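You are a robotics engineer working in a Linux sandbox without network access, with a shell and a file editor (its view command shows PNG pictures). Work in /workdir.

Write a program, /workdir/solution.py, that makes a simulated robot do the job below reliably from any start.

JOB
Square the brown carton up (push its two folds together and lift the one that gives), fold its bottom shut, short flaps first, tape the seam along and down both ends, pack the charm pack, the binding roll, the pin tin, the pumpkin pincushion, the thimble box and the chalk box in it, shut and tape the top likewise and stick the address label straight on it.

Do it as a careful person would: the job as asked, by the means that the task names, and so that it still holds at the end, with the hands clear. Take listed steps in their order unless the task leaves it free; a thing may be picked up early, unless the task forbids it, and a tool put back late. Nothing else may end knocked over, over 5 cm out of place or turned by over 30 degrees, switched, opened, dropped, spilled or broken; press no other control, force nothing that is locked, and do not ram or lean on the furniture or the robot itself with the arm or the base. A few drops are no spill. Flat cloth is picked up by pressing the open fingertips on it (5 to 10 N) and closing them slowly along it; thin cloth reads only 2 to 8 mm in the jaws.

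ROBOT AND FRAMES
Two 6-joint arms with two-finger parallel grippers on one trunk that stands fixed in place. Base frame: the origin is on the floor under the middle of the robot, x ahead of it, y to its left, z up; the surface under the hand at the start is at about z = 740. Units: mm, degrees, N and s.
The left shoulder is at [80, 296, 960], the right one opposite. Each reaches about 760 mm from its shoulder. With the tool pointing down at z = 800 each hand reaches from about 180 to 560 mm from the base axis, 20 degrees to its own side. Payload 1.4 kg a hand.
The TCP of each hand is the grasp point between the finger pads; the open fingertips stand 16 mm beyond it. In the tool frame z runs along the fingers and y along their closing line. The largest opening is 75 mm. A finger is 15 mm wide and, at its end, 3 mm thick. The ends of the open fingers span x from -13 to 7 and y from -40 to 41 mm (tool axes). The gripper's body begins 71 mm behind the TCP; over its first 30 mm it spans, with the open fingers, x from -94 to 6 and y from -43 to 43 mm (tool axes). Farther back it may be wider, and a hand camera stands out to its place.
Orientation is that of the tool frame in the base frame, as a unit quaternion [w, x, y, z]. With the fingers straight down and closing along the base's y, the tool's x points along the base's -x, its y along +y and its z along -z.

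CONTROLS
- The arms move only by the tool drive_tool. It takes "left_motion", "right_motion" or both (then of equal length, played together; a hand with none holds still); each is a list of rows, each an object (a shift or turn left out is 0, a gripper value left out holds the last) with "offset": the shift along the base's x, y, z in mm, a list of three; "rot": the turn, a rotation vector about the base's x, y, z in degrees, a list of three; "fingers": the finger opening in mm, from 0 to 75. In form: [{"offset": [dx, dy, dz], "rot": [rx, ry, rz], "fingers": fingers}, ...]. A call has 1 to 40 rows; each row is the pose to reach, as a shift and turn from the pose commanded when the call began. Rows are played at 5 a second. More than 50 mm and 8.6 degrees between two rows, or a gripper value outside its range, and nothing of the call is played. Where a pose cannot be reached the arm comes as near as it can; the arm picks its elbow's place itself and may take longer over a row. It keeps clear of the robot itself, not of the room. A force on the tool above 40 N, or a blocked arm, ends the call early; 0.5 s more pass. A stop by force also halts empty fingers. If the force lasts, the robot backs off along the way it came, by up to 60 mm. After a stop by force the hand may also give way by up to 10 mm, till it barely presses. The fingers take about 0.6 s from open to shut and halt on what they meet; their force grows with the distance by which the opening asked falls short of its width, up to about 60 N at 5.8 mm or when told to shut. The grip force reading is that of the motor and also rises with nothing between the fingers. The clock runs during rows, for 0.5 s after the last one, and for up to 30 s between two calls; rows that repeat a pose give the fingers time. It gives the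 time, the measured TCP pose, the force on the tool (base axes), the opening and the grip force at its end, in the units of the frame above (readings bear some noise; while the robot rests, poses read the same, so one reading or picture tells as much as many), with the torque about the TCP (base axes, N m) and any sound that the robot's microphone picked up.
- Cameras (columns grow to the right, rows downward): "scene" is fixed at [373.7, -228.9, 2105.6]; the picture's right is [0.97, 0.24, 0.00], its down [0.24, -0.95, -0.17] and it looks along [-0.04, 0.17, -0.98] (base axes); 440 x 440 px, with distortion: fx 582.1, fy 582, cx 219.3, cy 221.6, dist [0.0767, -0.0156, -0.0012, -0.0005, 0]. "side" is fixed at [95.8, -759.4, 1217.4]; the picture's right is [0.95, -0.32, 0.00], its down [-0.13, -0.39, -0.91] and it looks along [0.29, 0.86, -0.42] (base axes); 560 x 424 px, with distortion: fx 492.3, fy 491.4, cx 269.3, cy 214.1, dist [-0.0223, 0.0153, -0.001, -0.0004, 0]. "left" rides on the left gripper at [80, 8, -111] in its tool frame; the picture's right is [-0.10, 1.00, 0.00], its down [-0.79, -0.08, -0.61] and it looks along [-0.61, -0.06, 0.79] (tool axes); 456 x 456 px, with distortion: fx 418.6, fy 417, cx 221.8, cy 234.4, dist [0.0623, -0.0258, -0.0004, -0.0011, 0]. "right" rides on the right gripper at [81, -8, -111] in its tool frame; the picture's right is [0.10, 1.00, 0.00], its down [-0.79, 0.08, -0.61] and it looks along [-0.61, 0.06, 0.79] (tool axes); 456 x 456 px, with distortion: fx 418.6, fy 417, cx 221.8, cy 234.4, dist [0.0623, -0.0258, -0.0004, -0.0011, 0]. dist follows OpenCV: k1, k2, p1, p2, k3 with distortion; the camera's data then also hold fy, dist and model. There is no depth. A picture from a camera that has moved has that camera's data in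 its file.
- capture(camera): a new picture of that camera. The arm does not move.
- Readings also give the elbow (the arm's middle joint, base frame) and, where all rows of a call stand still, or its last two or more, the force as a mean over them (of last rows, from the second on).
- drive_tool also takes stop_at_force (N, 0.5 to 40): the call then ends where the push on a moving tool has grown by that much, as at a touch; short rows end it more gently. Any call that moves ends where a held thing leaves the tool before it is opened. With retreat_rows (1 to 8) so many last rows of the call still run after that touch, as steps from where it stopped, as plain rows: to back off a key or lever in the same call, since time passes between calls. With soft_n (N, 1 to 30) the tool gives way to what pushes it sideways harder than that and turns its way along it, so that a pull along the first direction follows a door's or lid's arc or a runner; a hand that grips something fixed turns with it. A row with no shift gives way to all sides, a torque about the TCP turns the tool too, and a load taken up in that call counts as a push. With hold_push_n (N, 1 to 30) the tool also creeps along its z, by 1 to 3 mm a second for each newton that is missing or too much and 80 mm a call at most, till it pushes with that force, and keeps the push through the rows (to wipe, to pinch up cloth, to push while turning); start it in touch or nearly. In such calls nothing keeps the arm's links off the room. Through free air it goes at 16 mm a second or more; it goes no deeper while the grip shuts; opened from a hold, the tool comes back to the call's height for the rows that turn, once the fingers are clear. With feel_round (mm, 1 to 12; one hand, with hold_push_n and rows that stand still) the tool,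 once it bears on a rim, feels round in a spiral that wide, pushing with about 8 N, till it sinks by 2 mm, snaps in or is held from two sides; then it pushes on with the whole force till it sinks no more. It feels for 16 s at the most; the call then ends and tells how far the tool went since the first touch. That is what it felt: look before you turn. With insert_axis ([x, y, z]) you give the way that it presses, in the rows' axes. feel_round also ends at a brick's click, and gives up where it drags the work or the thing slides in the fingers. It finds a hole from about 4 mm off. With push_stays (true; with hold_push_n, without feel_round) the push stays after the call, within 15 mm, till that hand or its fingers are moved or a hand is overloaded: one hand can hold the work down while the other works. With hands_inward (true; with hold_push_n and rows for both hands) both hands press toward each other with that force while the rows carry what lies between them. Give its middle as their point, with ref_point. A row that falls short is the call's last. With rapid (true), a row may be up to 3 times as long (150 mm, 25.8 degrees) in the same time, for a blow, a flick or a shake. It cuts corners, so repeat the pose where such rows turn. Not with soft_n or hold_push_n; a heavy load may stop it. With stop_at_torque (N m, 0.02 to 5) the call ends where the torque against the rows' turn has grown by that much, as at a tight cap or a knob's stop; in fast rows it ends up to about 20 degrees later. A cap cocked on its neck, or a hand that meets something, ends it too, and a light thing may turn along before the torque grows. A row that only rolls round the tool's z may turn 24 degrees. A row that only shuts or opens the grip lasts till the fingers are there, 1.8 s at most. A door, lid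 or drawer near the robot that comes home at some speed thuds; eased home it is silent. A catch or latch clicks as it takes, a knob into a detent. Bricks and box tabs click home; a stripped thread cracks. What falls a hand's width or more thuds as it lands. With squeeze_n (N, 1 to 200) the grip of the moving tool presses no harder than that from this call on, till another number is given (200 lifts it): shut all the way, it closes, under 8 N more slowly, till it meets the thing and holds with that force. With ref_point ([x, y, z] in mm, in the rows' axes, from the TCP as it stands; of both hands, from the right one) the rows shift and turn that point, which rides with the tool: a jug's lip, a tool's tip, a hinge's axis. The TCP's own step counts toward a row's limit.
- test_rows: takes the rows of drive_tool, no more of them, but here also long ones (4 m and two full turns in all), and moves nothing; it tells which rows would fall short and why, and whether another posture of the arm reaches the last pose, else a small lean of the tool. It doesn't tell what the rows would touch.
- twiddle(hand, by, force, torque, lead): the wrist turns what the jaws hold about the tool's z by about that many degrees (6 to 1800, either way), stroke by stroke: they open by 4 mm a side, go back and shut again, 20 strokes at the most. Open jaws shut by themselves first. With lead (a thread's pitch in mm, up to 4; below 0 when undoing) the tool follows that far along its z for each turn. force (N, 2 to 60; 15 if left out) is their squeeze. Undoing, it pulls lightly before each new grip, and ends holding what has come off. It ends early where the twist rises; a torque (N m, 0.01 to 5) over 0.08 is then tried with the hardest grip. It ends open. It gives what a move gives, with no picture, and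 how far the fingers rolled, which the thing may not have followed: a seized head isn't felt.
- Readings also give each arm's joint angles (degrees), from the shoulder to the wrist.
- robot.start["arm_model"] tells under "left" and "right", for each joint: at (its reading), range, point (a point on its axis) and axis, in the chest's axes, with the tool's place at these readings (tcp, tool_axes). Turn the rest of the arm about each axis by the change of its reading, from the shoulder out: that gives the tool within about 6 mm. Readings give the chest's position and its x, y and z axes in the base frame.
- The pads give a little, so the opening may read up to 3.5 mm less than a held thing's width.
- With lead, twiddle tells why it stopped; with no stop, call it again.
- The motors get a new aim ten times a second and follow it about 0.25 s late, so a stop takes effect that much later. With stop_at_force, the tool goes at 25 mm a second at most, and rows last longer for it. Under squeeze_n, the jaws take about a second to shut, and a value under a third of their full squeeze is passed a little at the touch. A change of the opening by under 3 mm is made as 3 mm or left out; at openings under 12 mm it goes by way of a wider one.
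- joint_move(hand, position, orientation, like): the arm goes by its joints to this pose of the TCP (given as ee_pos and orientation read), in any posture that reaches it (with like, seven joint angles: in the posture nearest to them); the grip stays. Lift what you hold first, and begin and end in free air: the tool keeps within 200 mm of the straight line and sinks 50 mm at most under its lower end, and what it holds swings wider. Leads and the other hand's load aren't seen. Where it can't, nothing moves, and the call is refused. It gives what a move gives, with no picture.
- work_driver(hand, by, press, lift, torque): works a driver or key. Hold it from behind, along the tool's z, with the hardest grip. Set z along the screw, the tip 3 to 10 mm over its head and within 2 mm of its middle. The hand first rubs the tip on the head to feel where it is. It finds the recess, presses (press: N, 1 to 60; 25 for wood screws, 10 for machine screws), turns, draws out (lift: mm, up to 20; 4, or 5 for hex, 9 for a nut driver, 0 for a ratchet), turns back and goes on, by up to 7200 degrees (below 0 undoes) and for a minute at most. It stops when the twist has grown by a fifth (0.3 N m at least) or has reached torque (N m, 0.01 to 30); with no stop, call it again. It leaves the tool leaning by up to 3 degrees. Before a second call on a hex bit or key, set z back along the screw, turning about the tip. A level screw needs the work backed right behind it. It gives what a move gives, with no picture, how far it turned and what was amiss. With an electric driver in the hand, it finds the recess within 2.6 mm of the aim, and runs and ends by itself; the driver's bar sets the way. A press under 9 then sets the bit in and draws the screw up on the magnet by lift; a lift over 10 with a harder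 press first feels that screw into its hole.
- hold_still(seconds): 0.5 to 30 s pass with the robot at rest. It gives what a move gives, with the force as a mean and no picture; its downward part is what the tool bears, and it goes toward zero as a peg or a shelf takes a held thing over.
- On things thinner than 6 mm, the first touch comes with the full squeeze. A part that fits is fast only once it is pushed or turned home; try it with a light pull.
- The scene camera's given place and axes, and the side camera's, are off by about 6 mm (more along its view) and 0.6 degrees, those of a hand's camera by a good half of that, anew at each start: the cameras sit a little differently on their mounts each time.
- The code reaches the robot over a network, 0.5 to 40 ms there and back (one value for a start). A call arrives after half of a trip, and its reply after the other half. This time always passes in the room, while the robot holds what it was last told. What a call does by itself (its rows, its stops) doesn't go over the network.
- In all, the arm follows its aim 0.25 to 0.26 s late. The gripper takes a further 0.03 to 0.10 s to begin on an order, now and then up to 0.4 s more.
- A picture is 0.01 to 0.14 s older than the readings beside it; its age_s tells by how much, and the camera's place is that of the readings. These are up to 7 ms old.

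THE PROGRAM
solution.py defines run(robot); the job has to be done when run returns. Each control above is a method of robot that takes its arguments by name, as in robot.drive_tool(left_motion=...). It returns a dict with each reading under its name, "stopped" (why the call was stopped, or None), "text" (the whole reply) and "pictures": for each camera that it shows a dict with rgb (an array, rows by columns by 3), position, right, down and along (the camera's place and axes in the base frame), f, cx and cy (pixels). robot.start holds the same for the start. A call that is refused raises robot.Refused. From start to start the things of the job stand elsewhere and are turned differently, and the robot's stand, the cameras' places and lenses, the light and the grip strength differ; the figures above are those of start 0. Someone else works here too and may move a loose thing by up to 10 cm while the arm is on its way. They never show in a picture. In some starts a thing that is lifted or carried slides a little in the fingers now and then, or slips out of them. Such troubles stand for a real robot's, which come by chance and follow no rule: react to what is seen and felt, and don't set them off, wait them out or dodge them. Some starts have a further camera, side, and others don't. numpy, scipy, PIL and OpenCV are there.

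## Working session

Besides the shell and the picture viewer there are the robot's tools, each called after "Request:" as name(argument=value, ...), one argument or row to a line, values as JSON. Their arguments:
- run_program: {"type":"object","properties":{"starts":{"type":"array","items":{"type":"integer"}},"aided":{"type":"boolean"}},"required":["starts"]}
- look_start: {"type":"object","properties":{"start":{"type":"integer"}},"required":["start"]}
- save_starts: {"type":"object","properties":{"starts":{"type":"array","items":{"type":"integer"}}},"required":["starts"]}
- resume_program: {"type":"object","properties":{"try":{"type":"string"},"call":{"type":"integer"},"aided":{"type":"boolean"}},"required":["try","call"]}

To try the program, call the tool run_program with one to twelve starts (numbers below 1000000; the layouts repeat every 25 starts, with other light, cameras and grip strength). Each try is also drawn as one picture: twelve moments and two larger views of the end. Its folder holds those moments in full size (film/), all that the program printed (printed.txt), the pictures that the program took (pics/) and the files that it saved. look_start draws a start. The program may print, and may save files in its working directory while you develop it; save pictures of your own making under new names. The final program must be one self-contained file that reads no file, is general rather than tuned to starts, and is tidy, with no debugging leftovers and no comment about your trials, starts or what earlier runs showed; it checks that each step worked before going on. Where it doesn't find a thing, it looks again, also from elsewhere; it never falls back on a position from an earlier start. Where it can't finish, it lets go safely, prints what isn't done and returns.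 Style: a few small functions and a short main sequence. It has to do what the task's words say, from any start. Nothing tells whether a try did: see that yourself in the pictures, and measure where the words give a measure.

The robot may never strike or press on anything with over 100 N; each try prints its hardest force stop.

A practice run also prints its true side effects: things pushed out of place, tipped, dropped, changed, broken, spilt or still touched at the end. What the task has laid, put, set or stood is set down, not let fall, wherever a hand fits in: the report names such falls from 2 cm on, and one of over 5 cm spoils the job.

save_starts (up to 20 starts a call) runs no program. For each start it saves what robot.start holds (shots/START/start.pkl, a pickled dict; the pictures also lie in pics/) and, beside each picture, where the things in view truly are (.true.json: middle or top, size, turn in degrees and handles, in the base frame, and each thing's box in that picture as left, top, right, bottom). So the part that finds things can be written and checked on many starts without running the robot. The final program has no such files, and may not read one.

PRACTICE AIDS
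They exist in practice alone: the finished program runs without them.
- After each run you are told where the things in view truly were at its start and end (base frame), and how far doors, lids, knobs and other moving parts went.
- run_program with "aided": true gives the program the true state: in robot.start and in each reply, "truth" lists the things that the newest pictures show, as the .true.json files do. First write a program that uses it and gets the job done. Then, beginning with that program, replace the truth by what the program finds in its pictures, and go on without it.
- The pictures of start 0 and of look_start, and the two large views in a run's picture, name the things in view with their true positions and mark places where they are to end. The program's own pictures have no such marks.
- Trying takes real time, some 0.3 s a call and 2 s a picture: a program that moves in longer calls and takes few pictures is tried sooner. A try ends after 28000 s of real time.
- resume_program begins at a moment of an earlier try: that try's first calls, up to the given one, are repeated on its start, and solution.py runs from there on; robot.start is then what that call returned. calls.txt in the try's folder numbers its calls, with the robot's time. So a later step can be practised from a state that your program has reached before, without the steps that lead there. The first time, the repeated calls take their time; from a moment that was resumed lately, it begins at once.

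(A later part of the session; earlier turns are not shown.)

```bash
cd /workdir; cat src/carton.py
```

```text
# ---------------------------------------------------------------- the carton

FAR, LEFT, NEAR, RIGHT = range(4)  # its walls and flaps; far and near are the long ones


@dataclasses.dataclass
class Carton:
    """The opened carton. Its rim frame lies in the end that is worked on: z out of it, x through the far wall."""
    rim: Pose
    skew: float = 0  # degrees out of square
    flaps: tuple = (0, 0, 0, 0)  # how far those at the rim are folded in
    foot: float = 0  # and those at the other end

    def but(self, **changes):
        return dataclasses.replace(self, **changes)

    def folded(self, angles):
        return self.but(flaps=[angles.get(k, angle) for k, angle in enumerate(self.flaps)])

    @property
    def height(self):
        return 104 + 68 * cos(self.foot)

    def hinge(self, k):
        """The frame on a flap's crease, with x outward."""
        s = 1 if k < 2 else -1
        if k % 2:
            return self.rim * upright((0, 102 * s, -4), 90 * k + self.skew)
        return self.rim * upright(72 * s * vec(cos(self.skew), sin(self.skew), 0), 90 * k)

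    def flap(self, k, angle):
        return self.hinge(k) * Pose(R=rotmat(-angle * Y))

    def blocks(self):
        blocks = []
        for k, angle in enumerate(self.flaps):
            hinge, wide, deep = self.hinge(k), (200, 140)[k % 2], (102, 94)[k % 2]
            blocks += [Block(hinge * Pose(-deep / 2 * Z), (4, wide + 4, deep)),
                       Block(hinge * Pose(R=rotmat(-angle * Y)) * Pose(35 * Z), (4, wide - 2, 70)),
                       Block(hinge * Pose(-deep * Z, rotmat(self.foot * Y)) * Pose(-35 * Z), (4, wide - 2, 70))]
        return blocks

    def changed(self, numbers):
        """The carton shifted and turned on the table, skewed, and with its flaps folded further."""
        x, y, yaw, skew, *folds = numbers
        middle = self.rim * (-51 * Z)
        sink = 72 * (cos(self.skew + skew) - cos(self.skew)) * self.rim.R[2, 0]
        return self.but(rim=upright(middle + (x, y, sink), yaw) * (self.rim + -middle), skew=self.skew + skew, flaps=np.add(self.flaps, folds))

    def leaning(self, turn, lean):
        """Tool axes that lean from upright toward a heading in the rim frame."""
        return self.rim.R @ rotmat(turn * Z) @ rotmat(-lean * Y) @ DOWN


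def believe(g, carton):
    g.carton, g.things["carton"] = carton, carton.blocks()
    return carton


def track(g, *guesses, hands=SIDE, skew=4, flaps=8):
    """Looks at the carton and fits each guess to the pictures; gives the best."""
    believe(g, guesses[0])
    views = []
    for turn in (0, 45, -45):
        views += look(g, np.mean(solids(g.things["carton"]), (0, 1)), hands, turn, 450)
        hidden, fits = solids(g.blocks("carton", "clutter")), []
        for carton in guesses:
            for spread, grain in (((40, 40, 15, skew, 0, 0, 0, 0), 3), ((5, 5, 3, skew / 2, *[flaps] * 4), 0.8)):
                numbers, contrast = fit(views, BROWN, lambda n: solids(carton.changed(n).blocks()), np.zeros(8), spread, hidden, grain)
                carton = carton.changed(numbers)
            fits.append((contrast, carton))
        contrast, carton = max(fits, key=lambda pair: pair[0])
        state(g, "track %s skew %.0f flaps %s %s" % (DEV.off(carton), carton.skew, np.round(carton.flaps), ["%.2f" % f[0] for f in fits]))
        if contrast > 0.25:
            return believe(g, carton)
    raise Failed("the carton is not to be seen")


def tube(flat, angle):
    """The carton that lies where the flat one did, with its short walls raised by an angle."""
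    return Carton(flat * Pose((-51, 70 - 72 * cos(angle), 2 + 72 * sin(angle)), rotmat(-90 * Y)), angle - 90)


def work_spot(g):
    """The place on the table where both hands can best work on the carton, with its seam toward the left shoulder."""
    fixed = clearance(g, g.blocks("carton", "gun", *GOODS), brink=44)
    handy = 3 * np.minimum(fixed, 138) + 1.5 * np.minimum(clearance(g, g.things["gun"], brink=200), 135) - away((446, -190))
    place = GRID.reshape(-1, 3)[handy.argmax()]
    return upright(place, heading(shoulder("left") - place) - 97)


def work_space(g):
    """The room that the carton takes as it is stood up and turned over."""
    return [Block(g.spot * Pose(40 * Z), (220, 235, 80))]


# ---------------------------------------------------------------- squaring up

def at_folds(flat, x, lift=0, height=6):
    """The hands at the two folds of the flat carton, the right one on its arc as that fold rises by an angle."""
    left = tip(vec(x, 173, 3.5), rotmat(-39 * X) @ DOWN)
    radius = np.interp(lift, (30, 60), (140, 132))
    right = tip(vec(x, -36 - radius * cos(lift), height + 1.5 + radius * sin(lift)), axes(vec(0, 0.15, -1), Y))
    return dict(left=flat * left, right=flat * right)


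def astride(flat, angle):
    """The right hand with its fingers 50 mm apart, one on either side of the raised fold."""
    lean = min(30, 87 - angle / 2)
    slope = min(90 - angle, lean)
    fold = vec(0, -30 - 144 * cos(angle), 5 + 144 * sin(angle))
    return flat * tip(fold + 25 * vec(0, cos(lean) + 2 * sin(lean) * sin(slope) / cos(slope), -sin(lean)), rotmat(lean * X) @ rotmat(-28 * Y) @ DOWN)


def swept(flat, there):
    """The room that the flat carton takes as it slides to another place and is folded over to the left there."""
    slide = [block for share in (1, 0.6, 0.3) for block in bulk("carton", flat.toward(there, share)) if there is not flat]
    return [Block(there * Pose(172 * Y, rotmat(27 * X)) * Pose((0, 70, 40)), (242, 140, 80)), *slide]


def plan_squaring(g, flat):
    """Where the flat carton is to lie, and where along its folds the hands are to push."""
    fixed = g.blocks("carton", *GOODS)
    crowding = min(0, apart(g.things["carton"], fixed) - 8)

    def slack(there, x):
        yield ((there * (70 * Y))[0] - 335) / 5
        yield 50 * on_table(g, there * vec((-60, -170, 0), (-60, 185, 0))) - 30
        for lift in (0, 90):
            yield from (room(g.arms[hand], pose + there.R @ (0, 8 * SIDE[hand], 2), 10, fixed) for hand, pose in at_folds(there, x, lift).items())
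        wedge, *slide = swept(flat, there)
        yield from (apart([block], fixed) - crowding for block in slide)
        yield apart(g.things["label"], [wedge]) + 5

    def rate(option):
        cost, there, x = option
        yield 12 - cost / 50
        yield from (spare * (2.5 if there is flat else 1) for spare in slack(there, x))
        yield 12 - cost / 50 - len(in_way(g, swept(flat, there)))

    places = [placed(numbers) for numbers in itertools.product(range(340, 521, 15), range(-330, -59, 10), range(-8, 21, 4))]
    moves = [(0, flat)] + [(50 + np.dot(flat.gap(there), (0.4, 1.5)), there) for there in places]
    options = sorted(((cost + abs(x), there, x) for cost, there in moves for x in (0, -30)), key=lambda option: option[0])
    (_, there, x), rating = best(options, rate)
    log("squaring", np.round(there.p - flat.p)[:2], there.gap(flat)[1], x, rating)
    check(rating > -3, "there is no room to square the carton up")
    return there, x


def drag(g, flat, there, force=8):
    """Slides the flat carton along the table under the open fingertips of both hands."""
    ways = {}
    for hand, s in SIDE.items():
        tracks = [[flat.toward(there, share) * vec(x, s * y, 11 - s) for share in np.linspace(0, 1, 6)] for y in (110, 70) for x in (-30, -70, 20)]
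        options = [[tip(p, attitudes(hand, p, [lean], [turn], [turn])[0]) for p in track]
                   for lean in (15, 25, 0, 35, 45) for turn in (0, 30, -30) for track in tracks]
        above, *ways[hand] = choose(g, hand, [[way[0] + 40 * Z] + way for way in options], 50, "carton")
        travel(g, hand, above, 50)
    g.move(speed=80, **{hand: way[0] for hand, way in ways.items()})
    g.move(push=dict.fromkeys(SIDE, -force * Z), **{hand: way[0] for hand, way in ways.items()})
    g.move(speed=40, push={hand: force * (0.45 * unit(way[-1].p - way[-2].p) - Z) for hand, way in ways.items()}, **ways)
    state(g, "dragged")
    g.move(speed=80, **{hand: [g.arms[hand].pose, way[-1] + 60 * Z] for hand, way in ways.items()})
    g.left.idle = g.right.idle = True


def raise_fold(g, flat, x, height):
    """Pushes the two folds together and lifts the right one; the left hand stays at its fold."""
    across = flat.R[:, 1]
    start = at_folds(flat, x, 0, height)
    for hand, s in SIDE.items():
        travel(g, hand, start[hand] + 8 * s * across + 70 * Z, 20 * (hand == "right"))
    g.move(speed=80, **{hand: start[hand] + 8 * s * across + 8 * Z for hand, s in SIDE.items()})
    push = dict(left=-2 * Z, right=g.right.lag * Z / g.right.give(Z))
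    g.move(speed=30, push=push, **{hand: [start[hand] + 8 * s * across, start[hand]] for hand, s in SIDE.items()})
    state(g, "at folds")
    g.move(push=dict(left=-18 * across - 5.5 * Z, right=18 * across), **start)
    state(g, "pushed", True)
    g.move(speed=30, push=dict(right=18 * across), right=at_folds(flat, x, 12)["right"])
    state(g, "lifted")
    for angles, force in (((20, 30), 6), ((45, 60, 75, 90), 2), ((70, 50), 0.5)):
        g.move(speed=50, push=dict(left=-force * across - 4 * Z, right=force * across),
               left=start["left"], right=[at_folds(flat, x, angle)["right"] for angle in angles])
        state(g, "a%d" % angles[-1])
    g.move(speed=80, right=[g.right.goal + -45 * across, g.right.goal + (60 * Z - 60 * across)])


def open_flat(g):
    """Opens the flat carton part of the way."""
    heights, g.carton, g.spot = itertools.cycle((6, 4, 8, 2)), None, work_spot(g)
    for _ in range(9):
        flat = locate(g, "carton")
        there, x = plan_squaring(g, flat)
        if make_room(g, swept(flat, there) + work_space(g)):
            continue
        if there is not flat:
            drag(g, flat, there)
            note(g, "carton", there)
            continue
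        raise_fold(g, flat, x, next(heights))
        if track(g, tube(flat, 45), tube(flat, 4), hands=["right"], skew=10, flaps=0).skew > -70:
            return
        g.move(left=g.left.goal + 80 * Z)
    raise Failed("the carton does not open")


def square_up(g):
    """Holds the raised fold so far past upright that the carton springs back to square."""
    carton = g.carton
    flat = carton.rim * tube(Pose(), carton.skew + 90).rim.inv()
    first, across = carton.skew + 90, flat.R[:, 1]
    travel(g, "right", astride(flat, first) * Pose(-50 * Z) + -12 * across, 50)
    g.move(speed=60, right=astride(flat, first) + -12 * across)
    g.play(dict(right=[(astride(flat, angle), 2.5 * across - np.interp(angle, (70, 100), (0, 6)) * Z) for angle in np.linspace(first, 100, 12)]))
    g.move(push=dict(right=across - 8 * Z), right=astride(flat, 100), left=g.left.goal)
    state(g, "astride", True)
    g.move(left=[g.left.goal + (15 * across + 30 * Z), g.left.goal + (110 * across + 130 * Z)])
    park(g, "left")
    g.move(speed=60, push=dict(right=-4 * Z), right=[astride(flat, angle) for angle in (115, 130, 139)])
    g.wait(12)
    state(g, "over", True)
    g.move(speed=60, right=[astride(flat, 120), astride(flat, 100) + 40 * Z, astride(flat, 90) + 80 * Z])
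    check(abs(track(g, tube(flat, 88), skew=10, flaps=0).skew) < 6, "the carton does not stay square")


# ---------------------------------------------------------------- folding the flaps

def pinching(carton, k, along, R):
    """The grasp of a flap, in its own frame, by a hand that has these axes while the flap is upright."""
    return carton.flap(k, 0).inv() * tip(carton.flap(k, 0) * vec(0, along, 46), R)


def take_flap(g, hand, k, along, R):
    """Grips a flap, to work on it at its crease; gives the hand's pose for any angle of it."""
    carton, arm = g.carton, g.arms[hand]
    grasp = pinching(carton, k, along, R)
    pose = carton.flap(k, carton.flaps[k]) * grasp
    travel(g, hand, pose + 42 * carton.flap(k, carton.flaps[k]).R[:, 2], 45)
    g.move(speed=80, **{hand: pose})
    g.grip(rows=4, squeeze=35, **{hand: 0})
    check(1 < arm.width < 6, "the flap is not in the fingers")
    arm.point = grasp.inv() * (along * Y)
    return lambda angle: carton.flap(k, angle) * grasp


def leave_flap(g, hand):
    arm = g.arms[hand]
    g.move(**{hand: arm.pose})
    g.grip(**{hand: 28})
    arm.point = FINGERTIPS
    g.move(speed=80, **{hand: arm.goal * Pose(-55 * Z)})


def bring_back(g):
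    """Slides the standing carton back to the work spot by a long flap, if it has strayed; gives the carton."""
    carton = g.carton
    there = carton.but(rim=g.spot + carton.height * Z)
    if np.all(carton.rim.gap(there.rim) < vec(22, 5)) or min(carton.flaps[::2]) > 65:
        return carton

    def rate(option):
        hand, k, along, R = option
        for each in (carton, there):
            pose = each.flap(k, each.flaps[k]) * pinching(carton, k, along, R)
            yield room(g.arms[hand], pose, 45, g.blocks("carton"), np.delete(each.blocks(), 3 * k + 1).tolist())

    options = [(hand, k, s * along * (1 - k), carton.leaning(-90 * s, lean)) for hand, s in SIDE.items() for k in (FAR, NEAR)
               for along, lean in ((0, 0), (30, 20), (45, 35), (82, 66))]
    (hand, k, *hold), rating = best(options, rate)
    log("bring back", *carton.rim.gap(there.rim), hand, k, hold[0], rating)
    check(rating > -3, "no hand can fetch the carton back")
    held = take_flap(g, hand, k, *hold)
    g.move(speed=50, **{hand: there.rim * carton.rim.inv() * held(carton.flaps[k]) + 2 * Z})
    leave_flap(g, hand)
    return track(g, there)


def bear_down(g, ahead=0):
    """Holds the carton to the table with the left hand, pressing lightly at first to feel that it is there."""
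    for force in (max(6, -g.left.push[2]), 17):
        g.move(push=dict(left=g.carton.rim.R @ (0, ahead, -force)), left=g.left.goal)
        check(norm(g.left.lag) < 16, "the left hand finds no hold on the carton")


def on_flap(carton, k, angle, radius=45):
    """The hand on that side with a fingertip on a short flap."""
    if k == LEFT:
        return tip(carton.flap(k, angle) * vec(8, 0, radius), carton.leaning(-85, np.interp(angle, (80, 120), (60, 45))))
    return tip(carton.flap(k, angle) * vec(4, -6, radius), carton.leaning(0, 22)) * Pose(8 * Y)


def crease(g, hand, k, backed):
    """Pushes a short flap in past level and holds it there until its crease has set."""
    carton = g.carton
    angles = [*np.arange(carton.flaps[k], 118, 15)] + [118] * 9
    travel(g, hand, on_flap(carton, k, angles[0] - 35) + 10 * Z, 14)
    g.lead(hand, [on_flap(carton, k, angle) for angle in angles], [-carton.flap(k, angle).R[:, 0] for angle in angles], backed=backed)
    state(g, "crease", True)
    g.move(speed=60, **{hand: [g.arms[hand].goal, on_flap(carton, k, 55)], OTHER[hand]: g.arms[OTHER[hand]].goal})
    believe(g, carton.folded({k: 84}))


def fold_left_flap(g):
    """Folds that short flap in, while the right hand holds the carton by the other."""
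    carton = bring_back(g)
    held = take_flap(g, "right", RIGHT, -3, carton.leaning(carton.skew, 30))
    g.move(push=dict(right=-3 * Z), right=[held(carton.flaps[RIGHT]), held(20), held(35)])
    crease(g, "left", LEFT, backed=True)
    g.move(speed=80, left=on_flap(carton, LEFT, 0) + 30 * Z, right=held(10))
    leave_flap(g, "right")
    check(track(g, g.carton).flaps[LEFT] > 72, "the left flap does not stay folded")


def fold_right_flap(g):
    """Folds that short flap in, while the left hand bears on the other end of the carton."""
    ledge = on_flap(bring_back(g), LEFT, 85, 3)
    travel(g, "left", ledge + 35 * Z, 14)
    g.move(speed=60, left=ledge)
    bear_down(g)
    crease(g, "right", RIGHT, backed=False)
    g.move(left=[ledge, ledge + 40 * Z], right=g.right.goal + 60 * Z)
    check(track(g, g.carton).flaps[RIGHT] > 72, "the right flap does not stay folded")


def fold_long_flap(g, k):
    """Bends a long flap in by the left hand's grip; the right one holds the short flaps down until they are covered."""
    carton = bring_back(g)
    above, *pressing = (tip(carton.rim * vec(-5, 0, height), carton.leaning(0, 30)) for height in (100, 25, 10, -2))
    travel(g, "right", above, 75)
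    if max(carton.flaps[::2]) < 15:
        g.lead("right", pressing, near=2.5)
    held = take_flap(g, "left", k, 82 * (1 - k), carton.leaning(-90, 72 if k == FAR else 66))
    g.move(spin=25, push=dict(left=-8 * Z), left=[held(angle) for angle in np.linspace(carton.flaps[k], 40, 3)])
    check(g.left.width < 9, "the long flap jams on the short ones")
    g.move(speed=80, right=above)
    g.move(spin=25, push=dict(left=-8 * Z), left=[held(53), held(66), held(79)])
    state(g, "bent w%d" % g.left.width, True)
    g.wait(15)
    g.move(push=dict(left=-3 * Z), left=[held(62), held(45)])
    leave_flap(g, "left")
    g.right.idle = True
    check(track(g, carton.folded({k: 44})).flaps[k] > 33, "the long flap does not stay folded")


# ---------------------------------------------------------------- standing up and turning over

def lay_down(g):
    """Clamps the taped carton between two fingertips and rolls it onto its far wall, with its open end toward the robot."""
    carton, ways = g.carton, {}
    ground = carton.rim + -carton.height * Z
    sweep = [Block(ground * Pose((-10, 0, 112)), (250, 206, 300))]
    stations = ((-36, 135, 142), (-36, 106, 142), (-10, 106, 188), (0, 106, 176), (20, 106, 166), (43, 106, 154), (43, 106, 109), (43, 140, 115))
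    for hand, s in SIDE.items():
        points = ground * (vec(*stations) * (1, s, 1))
        options = [[tip(p, R) for p in points] for R in attitudes(hand, points[1])]
        ways[hand], rating = best(options, lambda way: (room(g.arms[hand], pose, 0, g.blocks("carton"), sweep) for pose in way))
        log("clamp", ways[hand][0].R[:, 2] @ ground.R * 10, rating)
        check(rating > -3, "there is no room to turn the carton over")
        travel(g, hand, ways[hand][0], 0)

    def legs(first, last):
        return {hand: way[first:last + 1] for hand, way in ways.items()}

    g.move(speed=40, **legs(1, 1))
    g.move(speed=25, push={hand: -8 * s * ground.R[:, 1] for hand, s in SIDE.items()}, **legs(1, 6))
    state(g, "rolled", True)
    g.move(speed=60, **legs(6, 7))
    lying = Carton(ground * Pose((-31, 0, 74), rotmat(-90 * Y)), foot=90)
    check(track(g, lying, carton, skew=0).foot, "the carton has not rolled over")


def stand_up(g):
    """Raises the lying carton by its upper flap and stands it on the work spot."""
    carton, spot = g.carton, g.spot
    body = Pose((74, 0, carton.height))
    start, end = carton.rim * (Pose(R=rotmat(-90 * Y)) * body).inv(), spot * Pose(-74 * X)

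    def way(pitch, slant, camera):
        R = axes(vec(0, sin(slant), -cos(slant)), camera * vec(0, cos(slant), sin(slant)))

        def hold(ground, tilt, deep=28, ahead=0, below=25):
            """The hand on the flap of the tilted carton, by how deep in and how far below it the lower finger is."""
            edge = ground * Pose(R=rotmat((tilt - 90) * Y)) * body * Pose((72, 0, 70))
            return edge * Pose((-below, 0, -deep), rotmat(ahead * Y)) * tip(25 * X, R)

        return [hold(start, 0, -30, pitch, 12), hold(start, 0, 13, pitch, 16), hold(start, pitch / 2, 21, pitch / 2, 2), hold(start, pitch),
                *(hold(start.toward(end, s) + 12 * Z, pitch + (72 - pitch) * s) for s in (0, 0.33, 0.67, 1)), hold(end + Z, 72),
                hold(end, 90, 30, -18, 29), hold(end, 90, -15, -18, 29)]

    def rate(option):
        hand, pitch, slant, camera = option
        yield 20 - abs(slant) / 8 - (pitch - 30) / 2
        for k, pose in enumerate(way(pitch, slant, camera)):
            yield room(g.arms[hand], pose, 50, g.blocks("carton"), carton.blocks()[3:] if k < 2 else ())

    (hand, *choice), rating = best(itertools.product(SIDE, (30, 40, 50), range(-70, 71, 10), (1, -1)), rate)
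    poses = way(*choice)
    log("stand", hand[0], *choice, rating)
    check(rating > 0, "no hand can raise the carton")
    park(g, OTHER[hand])
    travel(g, hand, poses[0], 50)
    g.move(speed=60, **{hand: poses[1:4]})
    g.grip(rows=4, squeeze=30, **{hand: 0})
    state(g, "gripped", True)
    check(g.arms[hand].width > 1, "the flap is not in the fingers")
    g.move(speed=80, **{hand: poses[4:9]})
    g.grip(**{hand: 35})
    g.move(speed=60, **{hand: poses[9:]})
    check(track(g, carton.but(rim=spot + carton.height * Z), carton).rim.R[2, 2] > 0.9, "the carton does not stand")
```

```bash
cd /workdir; cat src/tape.py src/main.py src/dev.py; cat mk exp/go lg st crop
```

```text
# ---------------------------------------------------------------- taping

TAPING = Pose((-52, -17, 30), axes(vec(sin(10), 0, -cos(10)), X))  # the grasp of the gun, with the camera over its roll
ROLLER = vec(141, -50, 29)


def heard(g, sound):
    return re.search(rf"\b{sound}\b", g.reply["text"]) is not None


def turn_gun(g):
    """Lays the gun down beside the work spot, turned so that the right hand can grasp it for taping."""
    def slack(frame):
        yield g.right.margin(frame * TAPING) - 3
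        yield apart(bulk("gun", frame), work_space(g))
        yield from reaching(g, "right", "gun", frame, TAPING)

    def rate(frame):
        yield 14 - np.dot(gun.gap(frame), (1 / 40, 1 / 60))
        yield g.right.margin(frame * grasps("gun", 0)[0])
        yield from slack(frame)
        yield 50 * on_table(g, frame * vec((-50, 0, 0), (30, 70, 0), (30, -60, 0))) - 30
        yield apart(bulk("gun", frame), g.blocks("gun"))

    for _ in range(3):
        gun = g.frames["gun"] or locate(g, "gun")
        if min(slack(gun)) > -3:
            return
        frames = [upright(g.homes["gun"].p + (x, y, 0), yaw) for x in range(-160, 121, 20) for y in range(-140, 101, 20) for yaw in range(0, 121, 8)]
        frame, rating = best(frames, rate)
        log("rest", np.round(frame.p - gun.p)[:2], heading(frame.R[:, 0]), rating)
        check(rating > -3, "there is no room to turn the gun")
        shift(g, "gun", [frame])
    raise Failed("the gun cannot be grasped for taping")


def rolling(rim, along, height, turn):
    """The right hand with the gun's roller at a place in the seam's plane; a positive turn lets the handle trail."""
    R = rotmat(turn * X) @ np.column_stack([-Z, -Y, -X])
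    return rim * Pose((0, along, height), R) * Pose(-ROLLER) * TAPING


def roll(g, stations, ahead=0, down=0, speed=40):
    """Takes the roller through some stations with a push along the seam and one downward; tells whether tape came off."""
    rim = g.carton.rim
    g.move(speed=speed, spin=25, push=dict(right=rim.R @ (0, ahead, -down)), right=[rolling(rim, *station) for station in stations])
    log("roll", stations[-1], np.round(rim.inv() * (g.right.pose * g.right.point)), np.round(g.right.force @ rim.R))
    check(norm(g.right.lag) < 25, "the roller has left its way")
    return heard(g, "rip")


def lift_off(g):
    g.move(left=[g.left.goal, g.left.goal + g.carton.rim.R @ (0, 15, 30)])
    g.left.idle = True


def hold_seam(g):
    """Presses both long flaps shut with the left hand, a fingertip on each."""
    def pose(height):
        return tip(g.carton.rim * vec(0, 25, height), g.carton.leaning(-88, 50))

    ajar = min(g.carton.flaps[::2]) < 70
    travel(g, "left", pose(75), 75)
    for height, width in ((40, 58), (26, 36), (13, 28), (5, 28)):
        g.lead("left", [pose(height)], limit=15, near=5)
        state(g, "seam %.0f" % norm(g.left.push))
        check(height > 20 or not ajar or norm(g.left.push) > 2, "the fingers have missed the flaps")
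        g.grip(left=width)
    bear_down(g)
    state(g, "seam held", True)
    believe(g, g.carton.but(flaps=(90,) * 4))


def hold_aside(g):
    """Holds the carton down on the far side of the seam, clear of the gun's way over its left end."""
    rim, blocks = g.carton.rim, g.things["carton"]
    way = [arm_balls(g.right, rolling(rim, *station), 22) for station in ((60, 14, -58), (115, 14, -58), (113, -55, -58), (120, -55, -35))]
    way = [np.concatenate(column) for column in zip(*way)]
    options = [tip(rim * vec(55, 72, 3), R) for R in attitudes("left", rim.p, (20, 32, 44, 56, 68), range(-90, 16, 15))]
    pose, rating = best(options, lambda pose: [room(g.left, pose, 0, (), blocks), between([a[16:] for a in arm_balls(g.left, pose, 0)], way)])
    log("aside", pose.R[:, 2] @ rim.R * 10, rating)
    travel(g, "left", pose * Pose(-25 * Z) + 10 * Z, 0)
    g.move(speed=50, left=pose)
    bear_down(g)


def lay_tape(g):
    """Rolls tape up the right end of the carton, along the seam and down the left end, and cuts it."""
    travel(g, "right", rolling(g.carton.rim, -150, -20, 42))
    roll(g, [(-117, -46, 42)], speed=60)
    bear_down(g, -3)
    stuck = [roll(g, [(-114, -46, 42), (-114, -44, 42), (-114, -10, 42)], ahead=6.5, speed=20)]
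    state(g, "wall", True)
    roll(g, [(-115, -10, 42), (-114, 10, 35), (-104, 17, 20), (-88, 16, 5)])
    bear_down(g)
    stuck.append(roll(g, [(-89, 13, 5), (-50, 13, 5)], down=7, speed=30))
    state(g, "mid", True)
    lift_off(g)
    park(g, "left")
    roll(g, [(10, 13, -10), (55, 14, -58)], down=7, speed=30)
    hold_aside(g)
    stuck.append(roll(g, [(93, 14, -58)], down=7))
    state(g, "end", True)
    roll(g, [(93, 14, -58), (110, 16, -58), (120, 4, -58), (117, -9, -58)])
    bear_down(g, 3)
    stuck.append(roll(g, [(115, -9, -58), (115, -50, -58)], ahead=-6, speed=25))
    state(g, "down", True)
    for turn in (-45, -35, -25, -15):
        roll(g, [(115, -55, turn)], ahead=-5.5)
        if heard(g, "snap"):
            break
    roll(g, [(116, -55, turn), (138, -48, turn)], speed=60)
    lift_off(g)
    state(g, "taped %s" % stuck, True)
    return all(stuck)


def tape(g):
    """Tapes the folded flaps at the rim shut, and lays the gun down where it was taken from."""
    bring_back(g)
    turn_gun(g)
    pick(g, "gun", lambda frame: ("right", TAPING))
    g.right.point = TAPING.inv() * ROLLER
    track(g, g.carton, hands=["left"], skew=1, flaps=3)
    hold_seam(g)
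    stuck = lay_tape(g)
    g.right.point = FINGERTIPS
    park(g, "left")
    put(g, "right", g.frames["gun"])
    flaps = track(g, g.carton, skew=1).flaps
    check(stuck and min(flaps) > 75, "the tape does not hold")


# ---------------------------------------------------------------- the job

TRIES = 4


def free_hand(g, hand):
    """Takes a hand off the work, and lays down what it carries or looks for what it has lost."""
    arm, carried = g.arms[hand], g.arms[hand].carried
    arm.point = FINGERTIPS
    if carried and holds(arm, *carried):
        g.move(speed=80, **{hand: arm.goal + max(30, TABLE + 240 - arm.goal.p[2]) * Z})
        return put(g, hand, g.frames[carried[0]])
    if carried:
        note(g, carried[0], placed((*arm.goal.p[:2], 0)))
    let_go(g, hand, min(75, arm.width + 20))
    g.move(speed=80, **{hand: [arm.goal * Pose(-45 * Z), arm.goal * Pose(-45 * Z) + 40 * Z]})
    park(g, hand)


def recover(g):
    """Frees both hands after some trouble, and looks where things are now."""
    with contextlib.suppress(Failed):
        g.move(left=g.left.pose, right=g.right.pose)
    for hand in ("left", "right", "left"):
        with contextlib.suppress(Failed):
            if g.arms[hand].goal.gap(PARK[hand])[0] > 20 or g.arms[hand].carried:
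                free_hand(g, hand)
    with contextlib.suppress(Failed):
        if g.carton:
            track(g, g.carton, flaps=20)
    g.frames.update({name: None for name in ("gun", *GOODS) if g.frames.get(name) and not packed(g, name)})


def attempt(g, step, *details):
    """Tries a step a few times; tells whether it has worked."""
    for _ in range(TRIES):
        try:
            log("STEP", DEV.n, step.__name__, *details)
            step(g, *details)
            return True
        except (Failed, g.robot.Refused) as trouble:
            log("TROUBLE", trouble)
            print("Trouble:", trouble)
            recover(g)
    return False


def tidy_up(g):
    """Puts the tape gun back where it was found, and the hands out of the way."""
    if "gun" in g.homes and np.any(locate(g, "gun", ["right"]).gap(g.homes["gun"]) > vec(20, 12)):
        shift(g, "gun", [g.homes["gun"]])
        check(np.all(locate(g, "gun", ["right"]).gap(g.homes["gun"]) < vec(30, 20)), "the gun is not back in its place")
    park(g)


SHUTTING = [(fold_left_flap,), (fold_right_flap,), (fold_long_flap, FAR), (fold_long_flap, NEAR)]
JOB = {"find the things": [(get_ready,)],
       "square the carton up": [(open_flat,), (square_up,)],
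       "fold the bottom shut": [(turn_gun,), (stand_up,), *SHUTTING],
       "tape the bottom": [(tape,)],
       "turn the carton over": [(lay_down,), (stand_up,)],
       **{f"pack the {name}": [(pack, name)] for name in STOWAGE},
       "fold the top shut": SHUTTING,
       "tape the top": [(tape,)],
       "stick the label on": [(stick_label,)]}


def run(robot):
    g, to_do = Rig(robot), list(JOB)
    while to_do and all(attempt(g, *step) for step in JOB[to_do[0]]):
        to_do.pop(0)
    if not attempt(g, tidy_up):
        to_do.append("put the tape gun back")
    print("Not done: " + "; ".join(to_do) if to_do else "The job is done.")

import pickle, re, base64, io, time, zlib
np.set_printoptions(precision=1, suppress=True, linewidth=200)
TRIES = 2; RESUME = None; ARMS = False
class DEV:
    n = 0; g = None; T = {}; views = []; said = []; f = None
def log(*a):
    print(re.sub(r'\[ +', '[', re.sub(' +', ' ', ' '.join('%.1f' % x if isinstance(x, float) else str(x) for x in a))), file=DEV.f, flush=True)
class _Pk(pickle.Pickler):
    def persistent_id(s, o):
        if type(o).__name__ in ('Pose', 'Block', 'View', 'Carton', 'Good', 'Floor', 'Arm', 'Spot') and not isinstance(o, type): return (type(o).__name__, dict(o.__dict__))
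class _Up(pickle.Unpickler):
    def persistent_load(s, i):
        o = globals()[i[0]].__new__(globals()[i[0]]); o.__dict__.update(i[1]); return o
def dumps(o): b = io.BytesIO(); _Pk(b).dump(o); return b.getvalue()
def loads(b): return _Up(io.BytesIO(b)).load()
def keep(g):
    pickle.dump((DEV.n, zlib.compress(dumps(({h: dict(a.__dict__) for h, a in g.arms.items()}, {k: v for k, v in g.__dict__.items() if k not in ('robot', 'arms', 'left', 'right', 'reply', 'views')})))), DEV.st); DEV.st.flush()
class Taped:
    def __init__(s, robot): s.r = robot
    def __getattr__(s, k):
        f = getattr(s.r, k)
        if k in ('start', 'Refused'): return f
        def call(**kw):
            keep(DEV.g) if DEV.g else 0
            r = f(**kw); DEV.n += 1
            DEV.last = {t['name']: t for t in r.get('truth', [])} if k == 'capture' else {}; DEV.T.update(DEV.last); DEV.seen = {n: (t, i) for n, (t, i) in getattr(DEV, 'seen', {}).items() if i > DEV.n - 7}; DEV.seen.update({n: (t, DEV.n) for n, t in DEV.last.items()}); DEV.fresh = {n: t for n, (t, i) in DEV.seen.items()}
            odd = [l for l in r['text'].split('\n') if not l.startswith(('t:', 'left_', 'right_', 'chest', 'left joints', 'right joints', 'taken', 'truth', 'stops so'))]
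            if odd or r['stopped']: log('  #%d' % DEV.n, k, r['stopped'], odd)
            return r
        return call
_rig, _view = Rig.__init__, View.__init__
def _rig2(g, robot):
    DEV.f = open('log.txt', 'w'); DEV.st = open('states.bin', 'wb'); DEV.vf = open('views.bin', 'wb')
    _rig(g, Taped(robot)); DEV.g = g
    if RESUME:
        DEV.n = RESUME[0]
        arms, rest = loads(zlib.decompress(base64.b64decode(RESUME[1])))
        for h, d in arms.items(): g.arms[h].__dict__.update(d)
        g.__dict__.update(rest)
def _view2(v, g, name):
    _view(v, g, name); v.truth = DEV.last; v.n = DEV.n
    pickle.dump(dumps(v), DEV.vf); DEV.vf.flush()
Rig.__init__, View.__init__ = _rig2, _view2
def side(g):
    if 'side' in g.robot.start['pictures'] or RESUME:
        try: g.robot.capture(camera='side')
        except g.robot.Refused: pass
def state(g, tag='', pic=False, show=('brown carton',)):
    if pic: side(g)
    o = []
    for n, t in sorted(DEV.T.items()):
        if 'now' in t: o.append(''.join(w[0] for w in n.split()[2:]).upper()[:2] + '=%d' % t['now'])
        elif n in show: o.append('%s%s y%d t%d' % (n.split()[-1], np.array(t['centre'], int), t['yaw'], t['tilt']))
    a = ' | '.join('%s %s e%s F%s w%.0f' % (h[0], np.round(m.pose * m.point).astype(int), np.round(-m.lag).astype(int), np.round(m.force).astype(int), m.width) for h, m in g.arms.items() if m.goal.gap(PARK[h])[0] > 30)
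    log('#%d' % DEV.n, tag, a if ARMS else '', ' '.join(x for x in o if x not in DEV.said and not x.endswith(('=0', '=1')))); DEV.said = o
def _off(c):
    m = c.rim * (-51 * Z); W = [t['centre'] for n, t in DEV.fresh.items() if n == 'brown carton' or n.endswith('wall')]
    B = np.array([b.pose.p for b in c.blocks()[::3]]); e = [B[cdist([w], B).argmin()] - w for w in W]
    t = DEV.fresh.get('brown carton'); y = heading(c.rim.R[:, 1])
    return '%s yaw %.0f err %s %s' % (np.round(m), y - 90, np.mean(e, 0) if e else '', '%.1f' % wrap(y - t['yaw'], 180) if t else '')
DEV.off = _off; DEV.fresh = {}

def steps(g, first=0, last=99, tries=True):
    for n, s in list(enumerate([s for v in JOB.values() for s in v] + [(tidy_up,)]))[first:last + 1]:
        if not tries: s[0](g, *s[1:])
        elif not attempt(g, *s): break
#!/usr/bin/env python3
# mk files... [@run:call]   (dev build);  mk final
import sys,pickle,base64,glob,os,py_compile,re
os.chdir('/workdir')
fs=[a for a in sys.argv[1:] if a[0]!='@' and a!='final']
core=[f'src/{n}.py' for n in 'base plan sight things carton tape goods main'.split() if os.path.exists(f'src/{n}.py')]
if 'final' in sys.argv:
    s=''.join(l for f in core for l in open(f) if not re.match(r'\s*(log|state|side)\(',l))
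else: s=''.join(open(f).read() for f in core+['src/dev.py']+fs)
for a in sys.argv[1:]:
    if a[0]=='@':
        r,c,*k=a[1:].split(':'); d=glob.glob(f'runs/{r}*')[0] if '_' not in r else f'runs/{r.replace("_","_start")}'; f=open(d+'/states.bin','rb'); S={}
        try:
            while 1: n,b=pickle.load(f); S[n]=b
        except EOFError: pass
        s+='\nRESUME = (%s, %r)\n'%(c,base64.b64encode(S[int((k or [c])[0])])); print(d)
open('solution.py','w').write(s); py_compile.compile('solution.py',doraise=True)
#!/bin/bash
# exp/go 'statements' [@RUN_START:CALL]
cd /workdir; cat > exp/cur.py <<F

def run(robot):
    g = Rig(robot)
    try: $1
    except Failed as e: log('FAILED', e); side(g)
    log('END', DEV.n); keep(g)
F
./mk exp/cur.py $2
#!/bin/bash
# lg [from-pattern] [start]: logs of the newest run_program call
cd /workdir; N=$(ls -dt runs/*/ | head -1 | cut -d/ -f2 | cut -d_ -f1)
for R in runs/${N}_*${2:+start$2}/; do echo "== $R"; sed -n "/${1:-.}/,\$p" $R/log.txt | sed 's/\. / /g; s/\.\]/]/g' | cut -c1-220; done
#!/usr/bin/env python3
# st RUN from to [step]: working points, lags, pushes and forces in the rim frame
exec(open('/workdir/off.py').read())
a=sys.argv
for n in range(int(a[2]),int(a[3])+1,int((a+[1])[4])):
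    g=rig_of(a[1],n); r=g.carton.rim
    print(n,' | '.join(re.sub(r'\[ ','[',re.sub(' +',' ','%s e%s P%s F%s w%d'%(*[np.round(v).astype(int) for v in(r.inv()*(m.pose*m.point),-m.lag@r.R,m.push@r.R,m.force@r.R)],m.width))) for m in g.arms.values() if not m.idle))
#!/usr/bin/env python3
# crop glob x y w h scale cols : crops of the newest run's pictures -> v/a.png
import sys,glob,os,cv2,numpy as np
os.chdir('/workdir'); R=sorted(glob.glob('runs/*/'),key=os.path.getmtime)[-1]
x,y,w,h=map(int,sys.argv[2:6]); s=float(sys.argv[6]); c=int(sys.argv[7]); skip=int(sys.argv[8]) if len(sys.argv)>8 else 1
o=[]; cv2.imwrite('v/a.png',np.zeros((8,8,3),'uint8'))
for f in sorted(glob.glob(R+'pics/'+sys.argv[1]+'.png'))[skip:]:
    i=cv2.resize(cv2.imread(f)[y:y+h,x:x+w],None,fx=s,fy=s,interpolation=cv2.INTER_CUBIC if s>1 else cv2.INTER_AREA); i=(255*(i/255)**.7).astype('uint8')
    cv2.putText(i,f.split('/')[-1][:-4],(3,12),0,.4,(0,255,255)); o.append(i)
while len(o)%c:o.append(o[0]*0)
cv2.imwrite('v/a.png',np.vstack([np.hstack(o[i:i+c]) for i in range(0,len(o),c)]))
```

```bash
cd /workdir; cat src/goods.py; ls runs | tail -8
```

```text
# ---------------------------------------------------------------- picking up and putting down

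def over(pose):
    """Where a hand hovers before it comes down to a pose."""
    return pose + (70 * Z - 50 * (X + Y) * pose.R[:, 2])


def grasps(name, lean, askew=0):
    """Tool poses in a good's frame that hold it by its sides; a positive lean lowers the camera."""
    if name == "gun":
        return [Pose((-75, -17, 30), rotmat(-lean / 2 * Y) @ DOWN)]
    form, size, _ = GOODS[name]
    yaws = range(0, 360, 90 if form is CUBE else 20)
    height = 16 if form is PLUMP else size[2] - 2
    return [upright(height * Z, yaw + askew) * Pose(R=rotmat(-lean * Y) @ DOWN) * Pose((4, 0, -8)) for yaw in yaws]


def thickness(name, grasp):
    """The width of a thing between the fingers."""
    return BULK[name][0][1][np.abs(grasp.R[:2, 1]).argmax()]


def opening(name, grasp):
    return min(75, thickness(name, grasp) + 22)


def holds(arm, name, grasp):
    return abs(arm.width - thickness(name, grasp) + 2) < 9


def reaching(g, hand, name, frame, grasp, blocks=()):
    """Rates how a hand can take or leave a thing in a frame, with some further blocks in its way."""
    for pose in (frame * grasp, over(frame * grasp)):
        yield room(g.arms[hand], pose, opening(name, grasp), [*g.blocks(name), *blocks])


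def takes(g, name, frame, blocks=()):
    """The ways to take a thing, each as a rating, a hand and a grasp."""
    for askew, lean, hand in itertools.product((0, -12, 12), range(0, 61, 10), SIDE):
        for grasp in grasps(name, lean, askew):
            yield min(18 - lean / 5 - abs(askew) / 3, 69 - thickness(name, grasp), *reaching(g, hand, name, frame, grasp, blocks)), hand, grasp


def approach(g, name, plan):
    """Brings a hand over a thing, until a look from there shows it still in its place; gives the plan for that place."""
    seen = None
    for _ in range(5):
        frame = g.frames[name] or locate(g, name)
        hand, grasp, *rest = plan(frame)
        park(g, OTHER[hand])
        travel(g, hand, over(frame * grasp), opening(name, grasp))
        if seen and seen.gap(frame)[0] < 15:
            return hand, grasp, *rest
        seen, g.frames[name] = frame, FINDERS[name](g, [View(g, "scene"), View(g, hand)])
    raise Failed(f"the {name} does not stay where it is seen")


def pick(g, name, plan):
    """Lifts a thing; plan gives the hand, the grasp and anything else for the frame in which it lies."""
    squeeze, weight = (10, 0.4) if name in GOODS else (200, 4.3)
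    for _ in range(4):
        hand, grasp, *rest = approach(g, name, plan)
        arm, pose = g.arms[hand], g.frames[name] * grasp
        g.move(speed=80, **{hand: pose})
        if norm(arm.lag) < 10:
            g.grip(rows=5, squeeze=squeeze, **{hand: 0})
        state(g, "took " + name)
        if holds(arm, name, grasp):
            arm.load = weight, grasp.inv() * np.mean([centre for centre, _ in BULK[name]], 0)
            g.move(speed=80, **{hand: over(pose)})
        if holds(arm, name, grasp):
            del g.things[name]
            arm.carried, arm.held, arm.idle = (name, grasp), lining(bulk(name, grasp.inv())), True
            return hand, *rest
        let_go(g, hand, opening(name, grasp))
        g.move(**{hand: over(pose)})
        g.frames[name], arm.idle = None, True
    raise Failed(f"the {name} cannot be picked up")


def let_go(g, hand, width):
    arm = g.arms[hand]
    arm.carried, arm.load, arm.held = None, (0.0, np.zeros(3)), np.zeros((0, 4))
    g.move(**{hand: arm.goal})
    g.grip(**{hand: width})


def put(g, hand, frame):
    """Sets what a hand carries down on the table."""
    name, grasp = g.arms[hand].carried
    travel(g, hand, over(frame * grasp))
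    check(holds(g.arms[hand], name, grasp), f"the {name} has slipped out of the fingers")
    g.move(speed=70, **{hand: frame * grasp})
    let_go(g, hand, opening(name, grasp))
    note(g, name, frame)
    g.move(**{hand: over(frame * grasp)})
    g.arms[hand].idle = True


def shift(g, name, frames):
    """Moves a good to one of some frames, the best ones first."""
    def plan(frame):
        def rate(option):
            (number, there), (spare, hand, grasp) = option
            yield min(spare, 12 - 8 * number / len(frames))
            yield from reaching(g, hand, name, there, grasp)

        ((_, there), (_, hand, grasp)), rating = best(itertools.product(enumerate(frames), takes(g, name, frame)), rate)
        log("shift", name[:5], hand[0], np.round(there.p[:2]), rating)
        if rating < -3:
            raise NoRoom(f"there is no room to move the {name}")
        return hand, grasp, there

    put(g, *pick(g, name, plan))


def likeliest(liking, yaws, count=12):
    """Frames at the places that are liked best, 24 mm apart."""
    order = np.argsort(-liking[::6, ::6], axis=None)[:count]
    return [upright(place, yaw) for place in GRID[::6, ::6].reshape(-1, 3)[order] for yaw in yaws]


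def in_way(g, blocks):
    return [name for name in GOODS if name in g.things and apart(g.things[name], blocks) < 5]


def make_room(g, blocks):
    """Moves goods out of some blocks and from where the standing carton would bar them; tells whether there were any."""
    def handy(name, frame):
        return any(take[0] > 2 for take in takes(g, name, frame, [Block(g.spot + 87 * Z, (170, 230, 174))]))

    moved = False
    for name in sorted(set(GOODS) & set(g.things), key=lambda name: g.things[name][0].pose.p[0]):
        if name in in_way(g, blocks) or not handy(name, g.frames[name] or locate(g, name)):
            free = np.minimum(clearance(g, g.blocks(name) + blocks, brink=16), away(g.spot.p) - 130)
            liking = 3 * np.minimum(free, 50) - np.abs(away(shoulder("left")) - 380) / 4 - away(shoulder("right")) / 10
            with contextlib.suppress(NoRoom):
                shift(g, name, sorted(likeliest(liking, range(0, 360, 30), 20), key=lambda frame: not handy(name, frame)))
                moved = True
    return moved


# ---------------------------------------------------------------- packing

STOWAGE = {  # in the order of packing, each good's frame over the middle of the carton's underside
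    "charm pack": upright((0, 66, 7), -90), "binding roll": upright((-39, 0, 7)),
    "pin tin": upright((-39, 0, 45)), "pumpkin pincushion": upright((6, 66, 31), -90),
    "thimble box": upright((14, -66, 7), 90), "chalk box": upright((14, -62, 39), 90)}


def packed(g, name):
    return g.carton is not None and g.carton.foot > 0 and (np.abs(g.carton.rim.inv() * g.frames[name].p)[:2] < (72, 102)).all()


def stowing(g, name):
    """A good's way down from the rim frame, as deep as the right hand fits into the carton, and the lean of the grasp for that."""
    def frames(drop, lean, turn, inset, tilt):
        frame = STOWAGE[name] * upright((inset, 0, drop - g.carton.height), turn)
        above = Pose(frame * vec(2, 0, 95 - frame.p[2]), rotmat(-tilt * Y) @ frame.R)
        return [frame.toward(above, share) for share in (1, 0.6, 0.3, 0)]

    def rate(option):
        drop, lean, turn, inset, tilt = option
        yield 7 - drop / 3 - abs(turn) / 20 - abs(inset) / 8 + (lean - tilt) / 30
        grasp, way = grasps(name, lean)[0], [g.carton.rim * frame for frame in frames(*option)]
        yield from (room(g.right, frame * grasp, thickness(name, grasp) + 10, g.blocks(name)) for frame in way[::-1])
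        yield apart(bulk(name, way[-1] + 10 * Z), g.things["carton"])

    option, rating = best(itertools.product(range(0, 41, 2), range(0, -16, -3), (0, -10, 10, -20, 20), (0, -2, 3, 6), (0, 15)), rate)
    log("stow", name[:5], *option, rating)
    check(rating > -3, f"there is no room for the {name} in the carton")
    return frames(*option), option[1]


def fetch(g, name, lean):
    """Picks a good up with the right hand leaning so; where it lies too far off for that, it is first moved nearer."""
    def rated(frame):
        options = [grasp for grasp in grasps(name, lean) if thickness(name, grasp) < 60]
        return best(options, lambda grasp: reaching(g, "right", name, frame, grasp))

    def plan(frame):
        grasp, rating = rated(frame)
        check(rating > -3, f"there is no room to grasp the {name}")
        return "right", grasp

    for _ in range(3):
        if rated(g.frames[name] or locate(g, name))[1] > 2:
            break
        free = np.minimum(clearance(g, g.blocks(name), brink=24), clearance(g, g.things["carton"], brink=100) - 20)
        liking = 5 * np.minimum(free, 55) - np.maximum(away(shoulder("right")), 390) - away(g.frames[name].p) / 4
        shift(g, name, sorted(likeliest(liking, range(0, 360, 30), 40), key=lambda frame: -min(8, rated(frame)[1])))
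    pick(g, name, plan)


def pack(g, name):
    """Sets a good down in its place in the carton."""
    if g.frames[name] and packed(g, name):
        return
    bring_back(g)
    way, lean = stowing(g, name)
    fetch(g, name, lean)
    rim, grasp = track(g, g.carton, hands=["left"], skew=0).rim, grasps(name, lean)[0]
    park(g, "left")
    travel(g, "right", rim * way[0] * grasp)
    g.move(speed=70, right=[rim * frame * grasp for frame in way])
    state(g, "stowed %s" % np.round(g.right.lag), show=())
    check(holds(g.right, name, grasp) and g.right.lag[2] > -15, f"the {name} does not go into the carton")
    let_go(g, "right", thickness(name, grasp) + 10)
    note(g, name, rim * STOWAGE[name] + -g.carton.height * Z)
    g.move(speed=100, right=[rim * frame * grasp for frame in way[::-1]])
    g.right.idle = True


# ---------------------------------------------------------------- the label

def see_label(g, frame):
    """The frame of the label, which has to be near the given one."""
    def moved(numbers):
        return frame * upright((*numbers[:2], 0), numbers[2])

    views = look(g, frame.p, ["right"])
    numbers, contrast = fit(views, WHITE, lambda n: [moved(n) * part(CUBE, 0, (90, 56, 0.4))], np.zeros(3), (12, 12, 10))
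    log("label", numbers, "%.2f" % contrast)
    check(contrast > 0.25, "the label is not over the carton")
    return moved(numbers)


def peel_label(g, place):
    """Peels the label off its feeder with the left hand; gives a pinch with which it can be laid in a place."""
    label = locate(g, "label") + 75 * Z
    pinches = [(abs(turn) + abs(pitch - 26), tip(-30 * X, rotmat(turn * Z) @ rotmat(pitch * Y) @ axes(X, camera * Y)))
               for turn in range(-60, 61, 10) for pitch in (18, 26, 34, 42) for camera in (-1, 1)]

    def rate(option):
        yield 15 - option[0] / 6
        yield from (room(g.left, frame * option[1], 20, g.blocks("label", "carton"), g.things["label"] + g.things["carton"]) for frame in (label, place + 8 * Z))

    (cost, pinch), rating = best(pinches, rate)
    log("pinch", cost, rating)
    check(rating > -3, "there is no room to take the label")
    travel(g, "left", label * pinch * Pose(-35 * Z), 24)
    g.move(speed=40, left=label * pinch)
    g.grip(rows=4, squeeze=15, left=0)
    g.move(speed=25, left=[label * Pose(shift) * pinch for shift in ((-10, 0, 15), (-20, 0, 70))])
    g.left.held = lining([Block(pinch.inv(), (90, 56, 20))])
    return pinch


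def stick_label(g):
    """Lays the label lengthwise on the shut carton and presses it on."""
    carton = track(g, g.carton, skew=0, flaps=0)
    place = carton.rim * upright((-34, 40, 2), -90)

    def dab(x, y, height):
        return tip(place * vec(x, y, height), carton.leaning(20, 25))

    pinch = peel_label(g, place)
    travel(g, "left", place * pinch + 50 * Z)
    g.move(speed=50, left=place * pinch + 25 * Z)
    pinch = see_label(g, place + 25 * Z).inv() * g.left.goal
    travel(g, "right", dab(36, 0, 60), 0)
    g.move(speed=30, left=place * Pose(7 * Z, rotmat(-5 * Y)) * pinch)
    for x, y in ((36, 0), (0, 0), (-34, 0), *itertools.product((-34, 0, 34), (-18, 18))):
        g.move(speed=80, right=[dab(x, y, 25), dab(x, y, 1)])
        g.move(push=dict(right=-8 * Z), right=dab(x, y, 1))
        if len(g.left.held):
            let_go(g, "left", 8)
            g.move(speed=30, left=g.left.goal + place.R @ (-45, 0, 5))
            park(g, "left")
        g.move(speed=80, right=[dab(x, y, 1), dab(x, y, 25)])
    state(g, "label", True, show=("address label",))
    place = track(g, carton, skew=0, flaps=0).rim * carton.rim.inv() * place
    far, askew = see_label(g, place).gap(place)
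    check(far < 25 and askew < 6, "the label does not lie straight on the carton")
074_start2
075_start2
076_start2
077_start2
078_start2
079_start0
079_start10
079_start3
```

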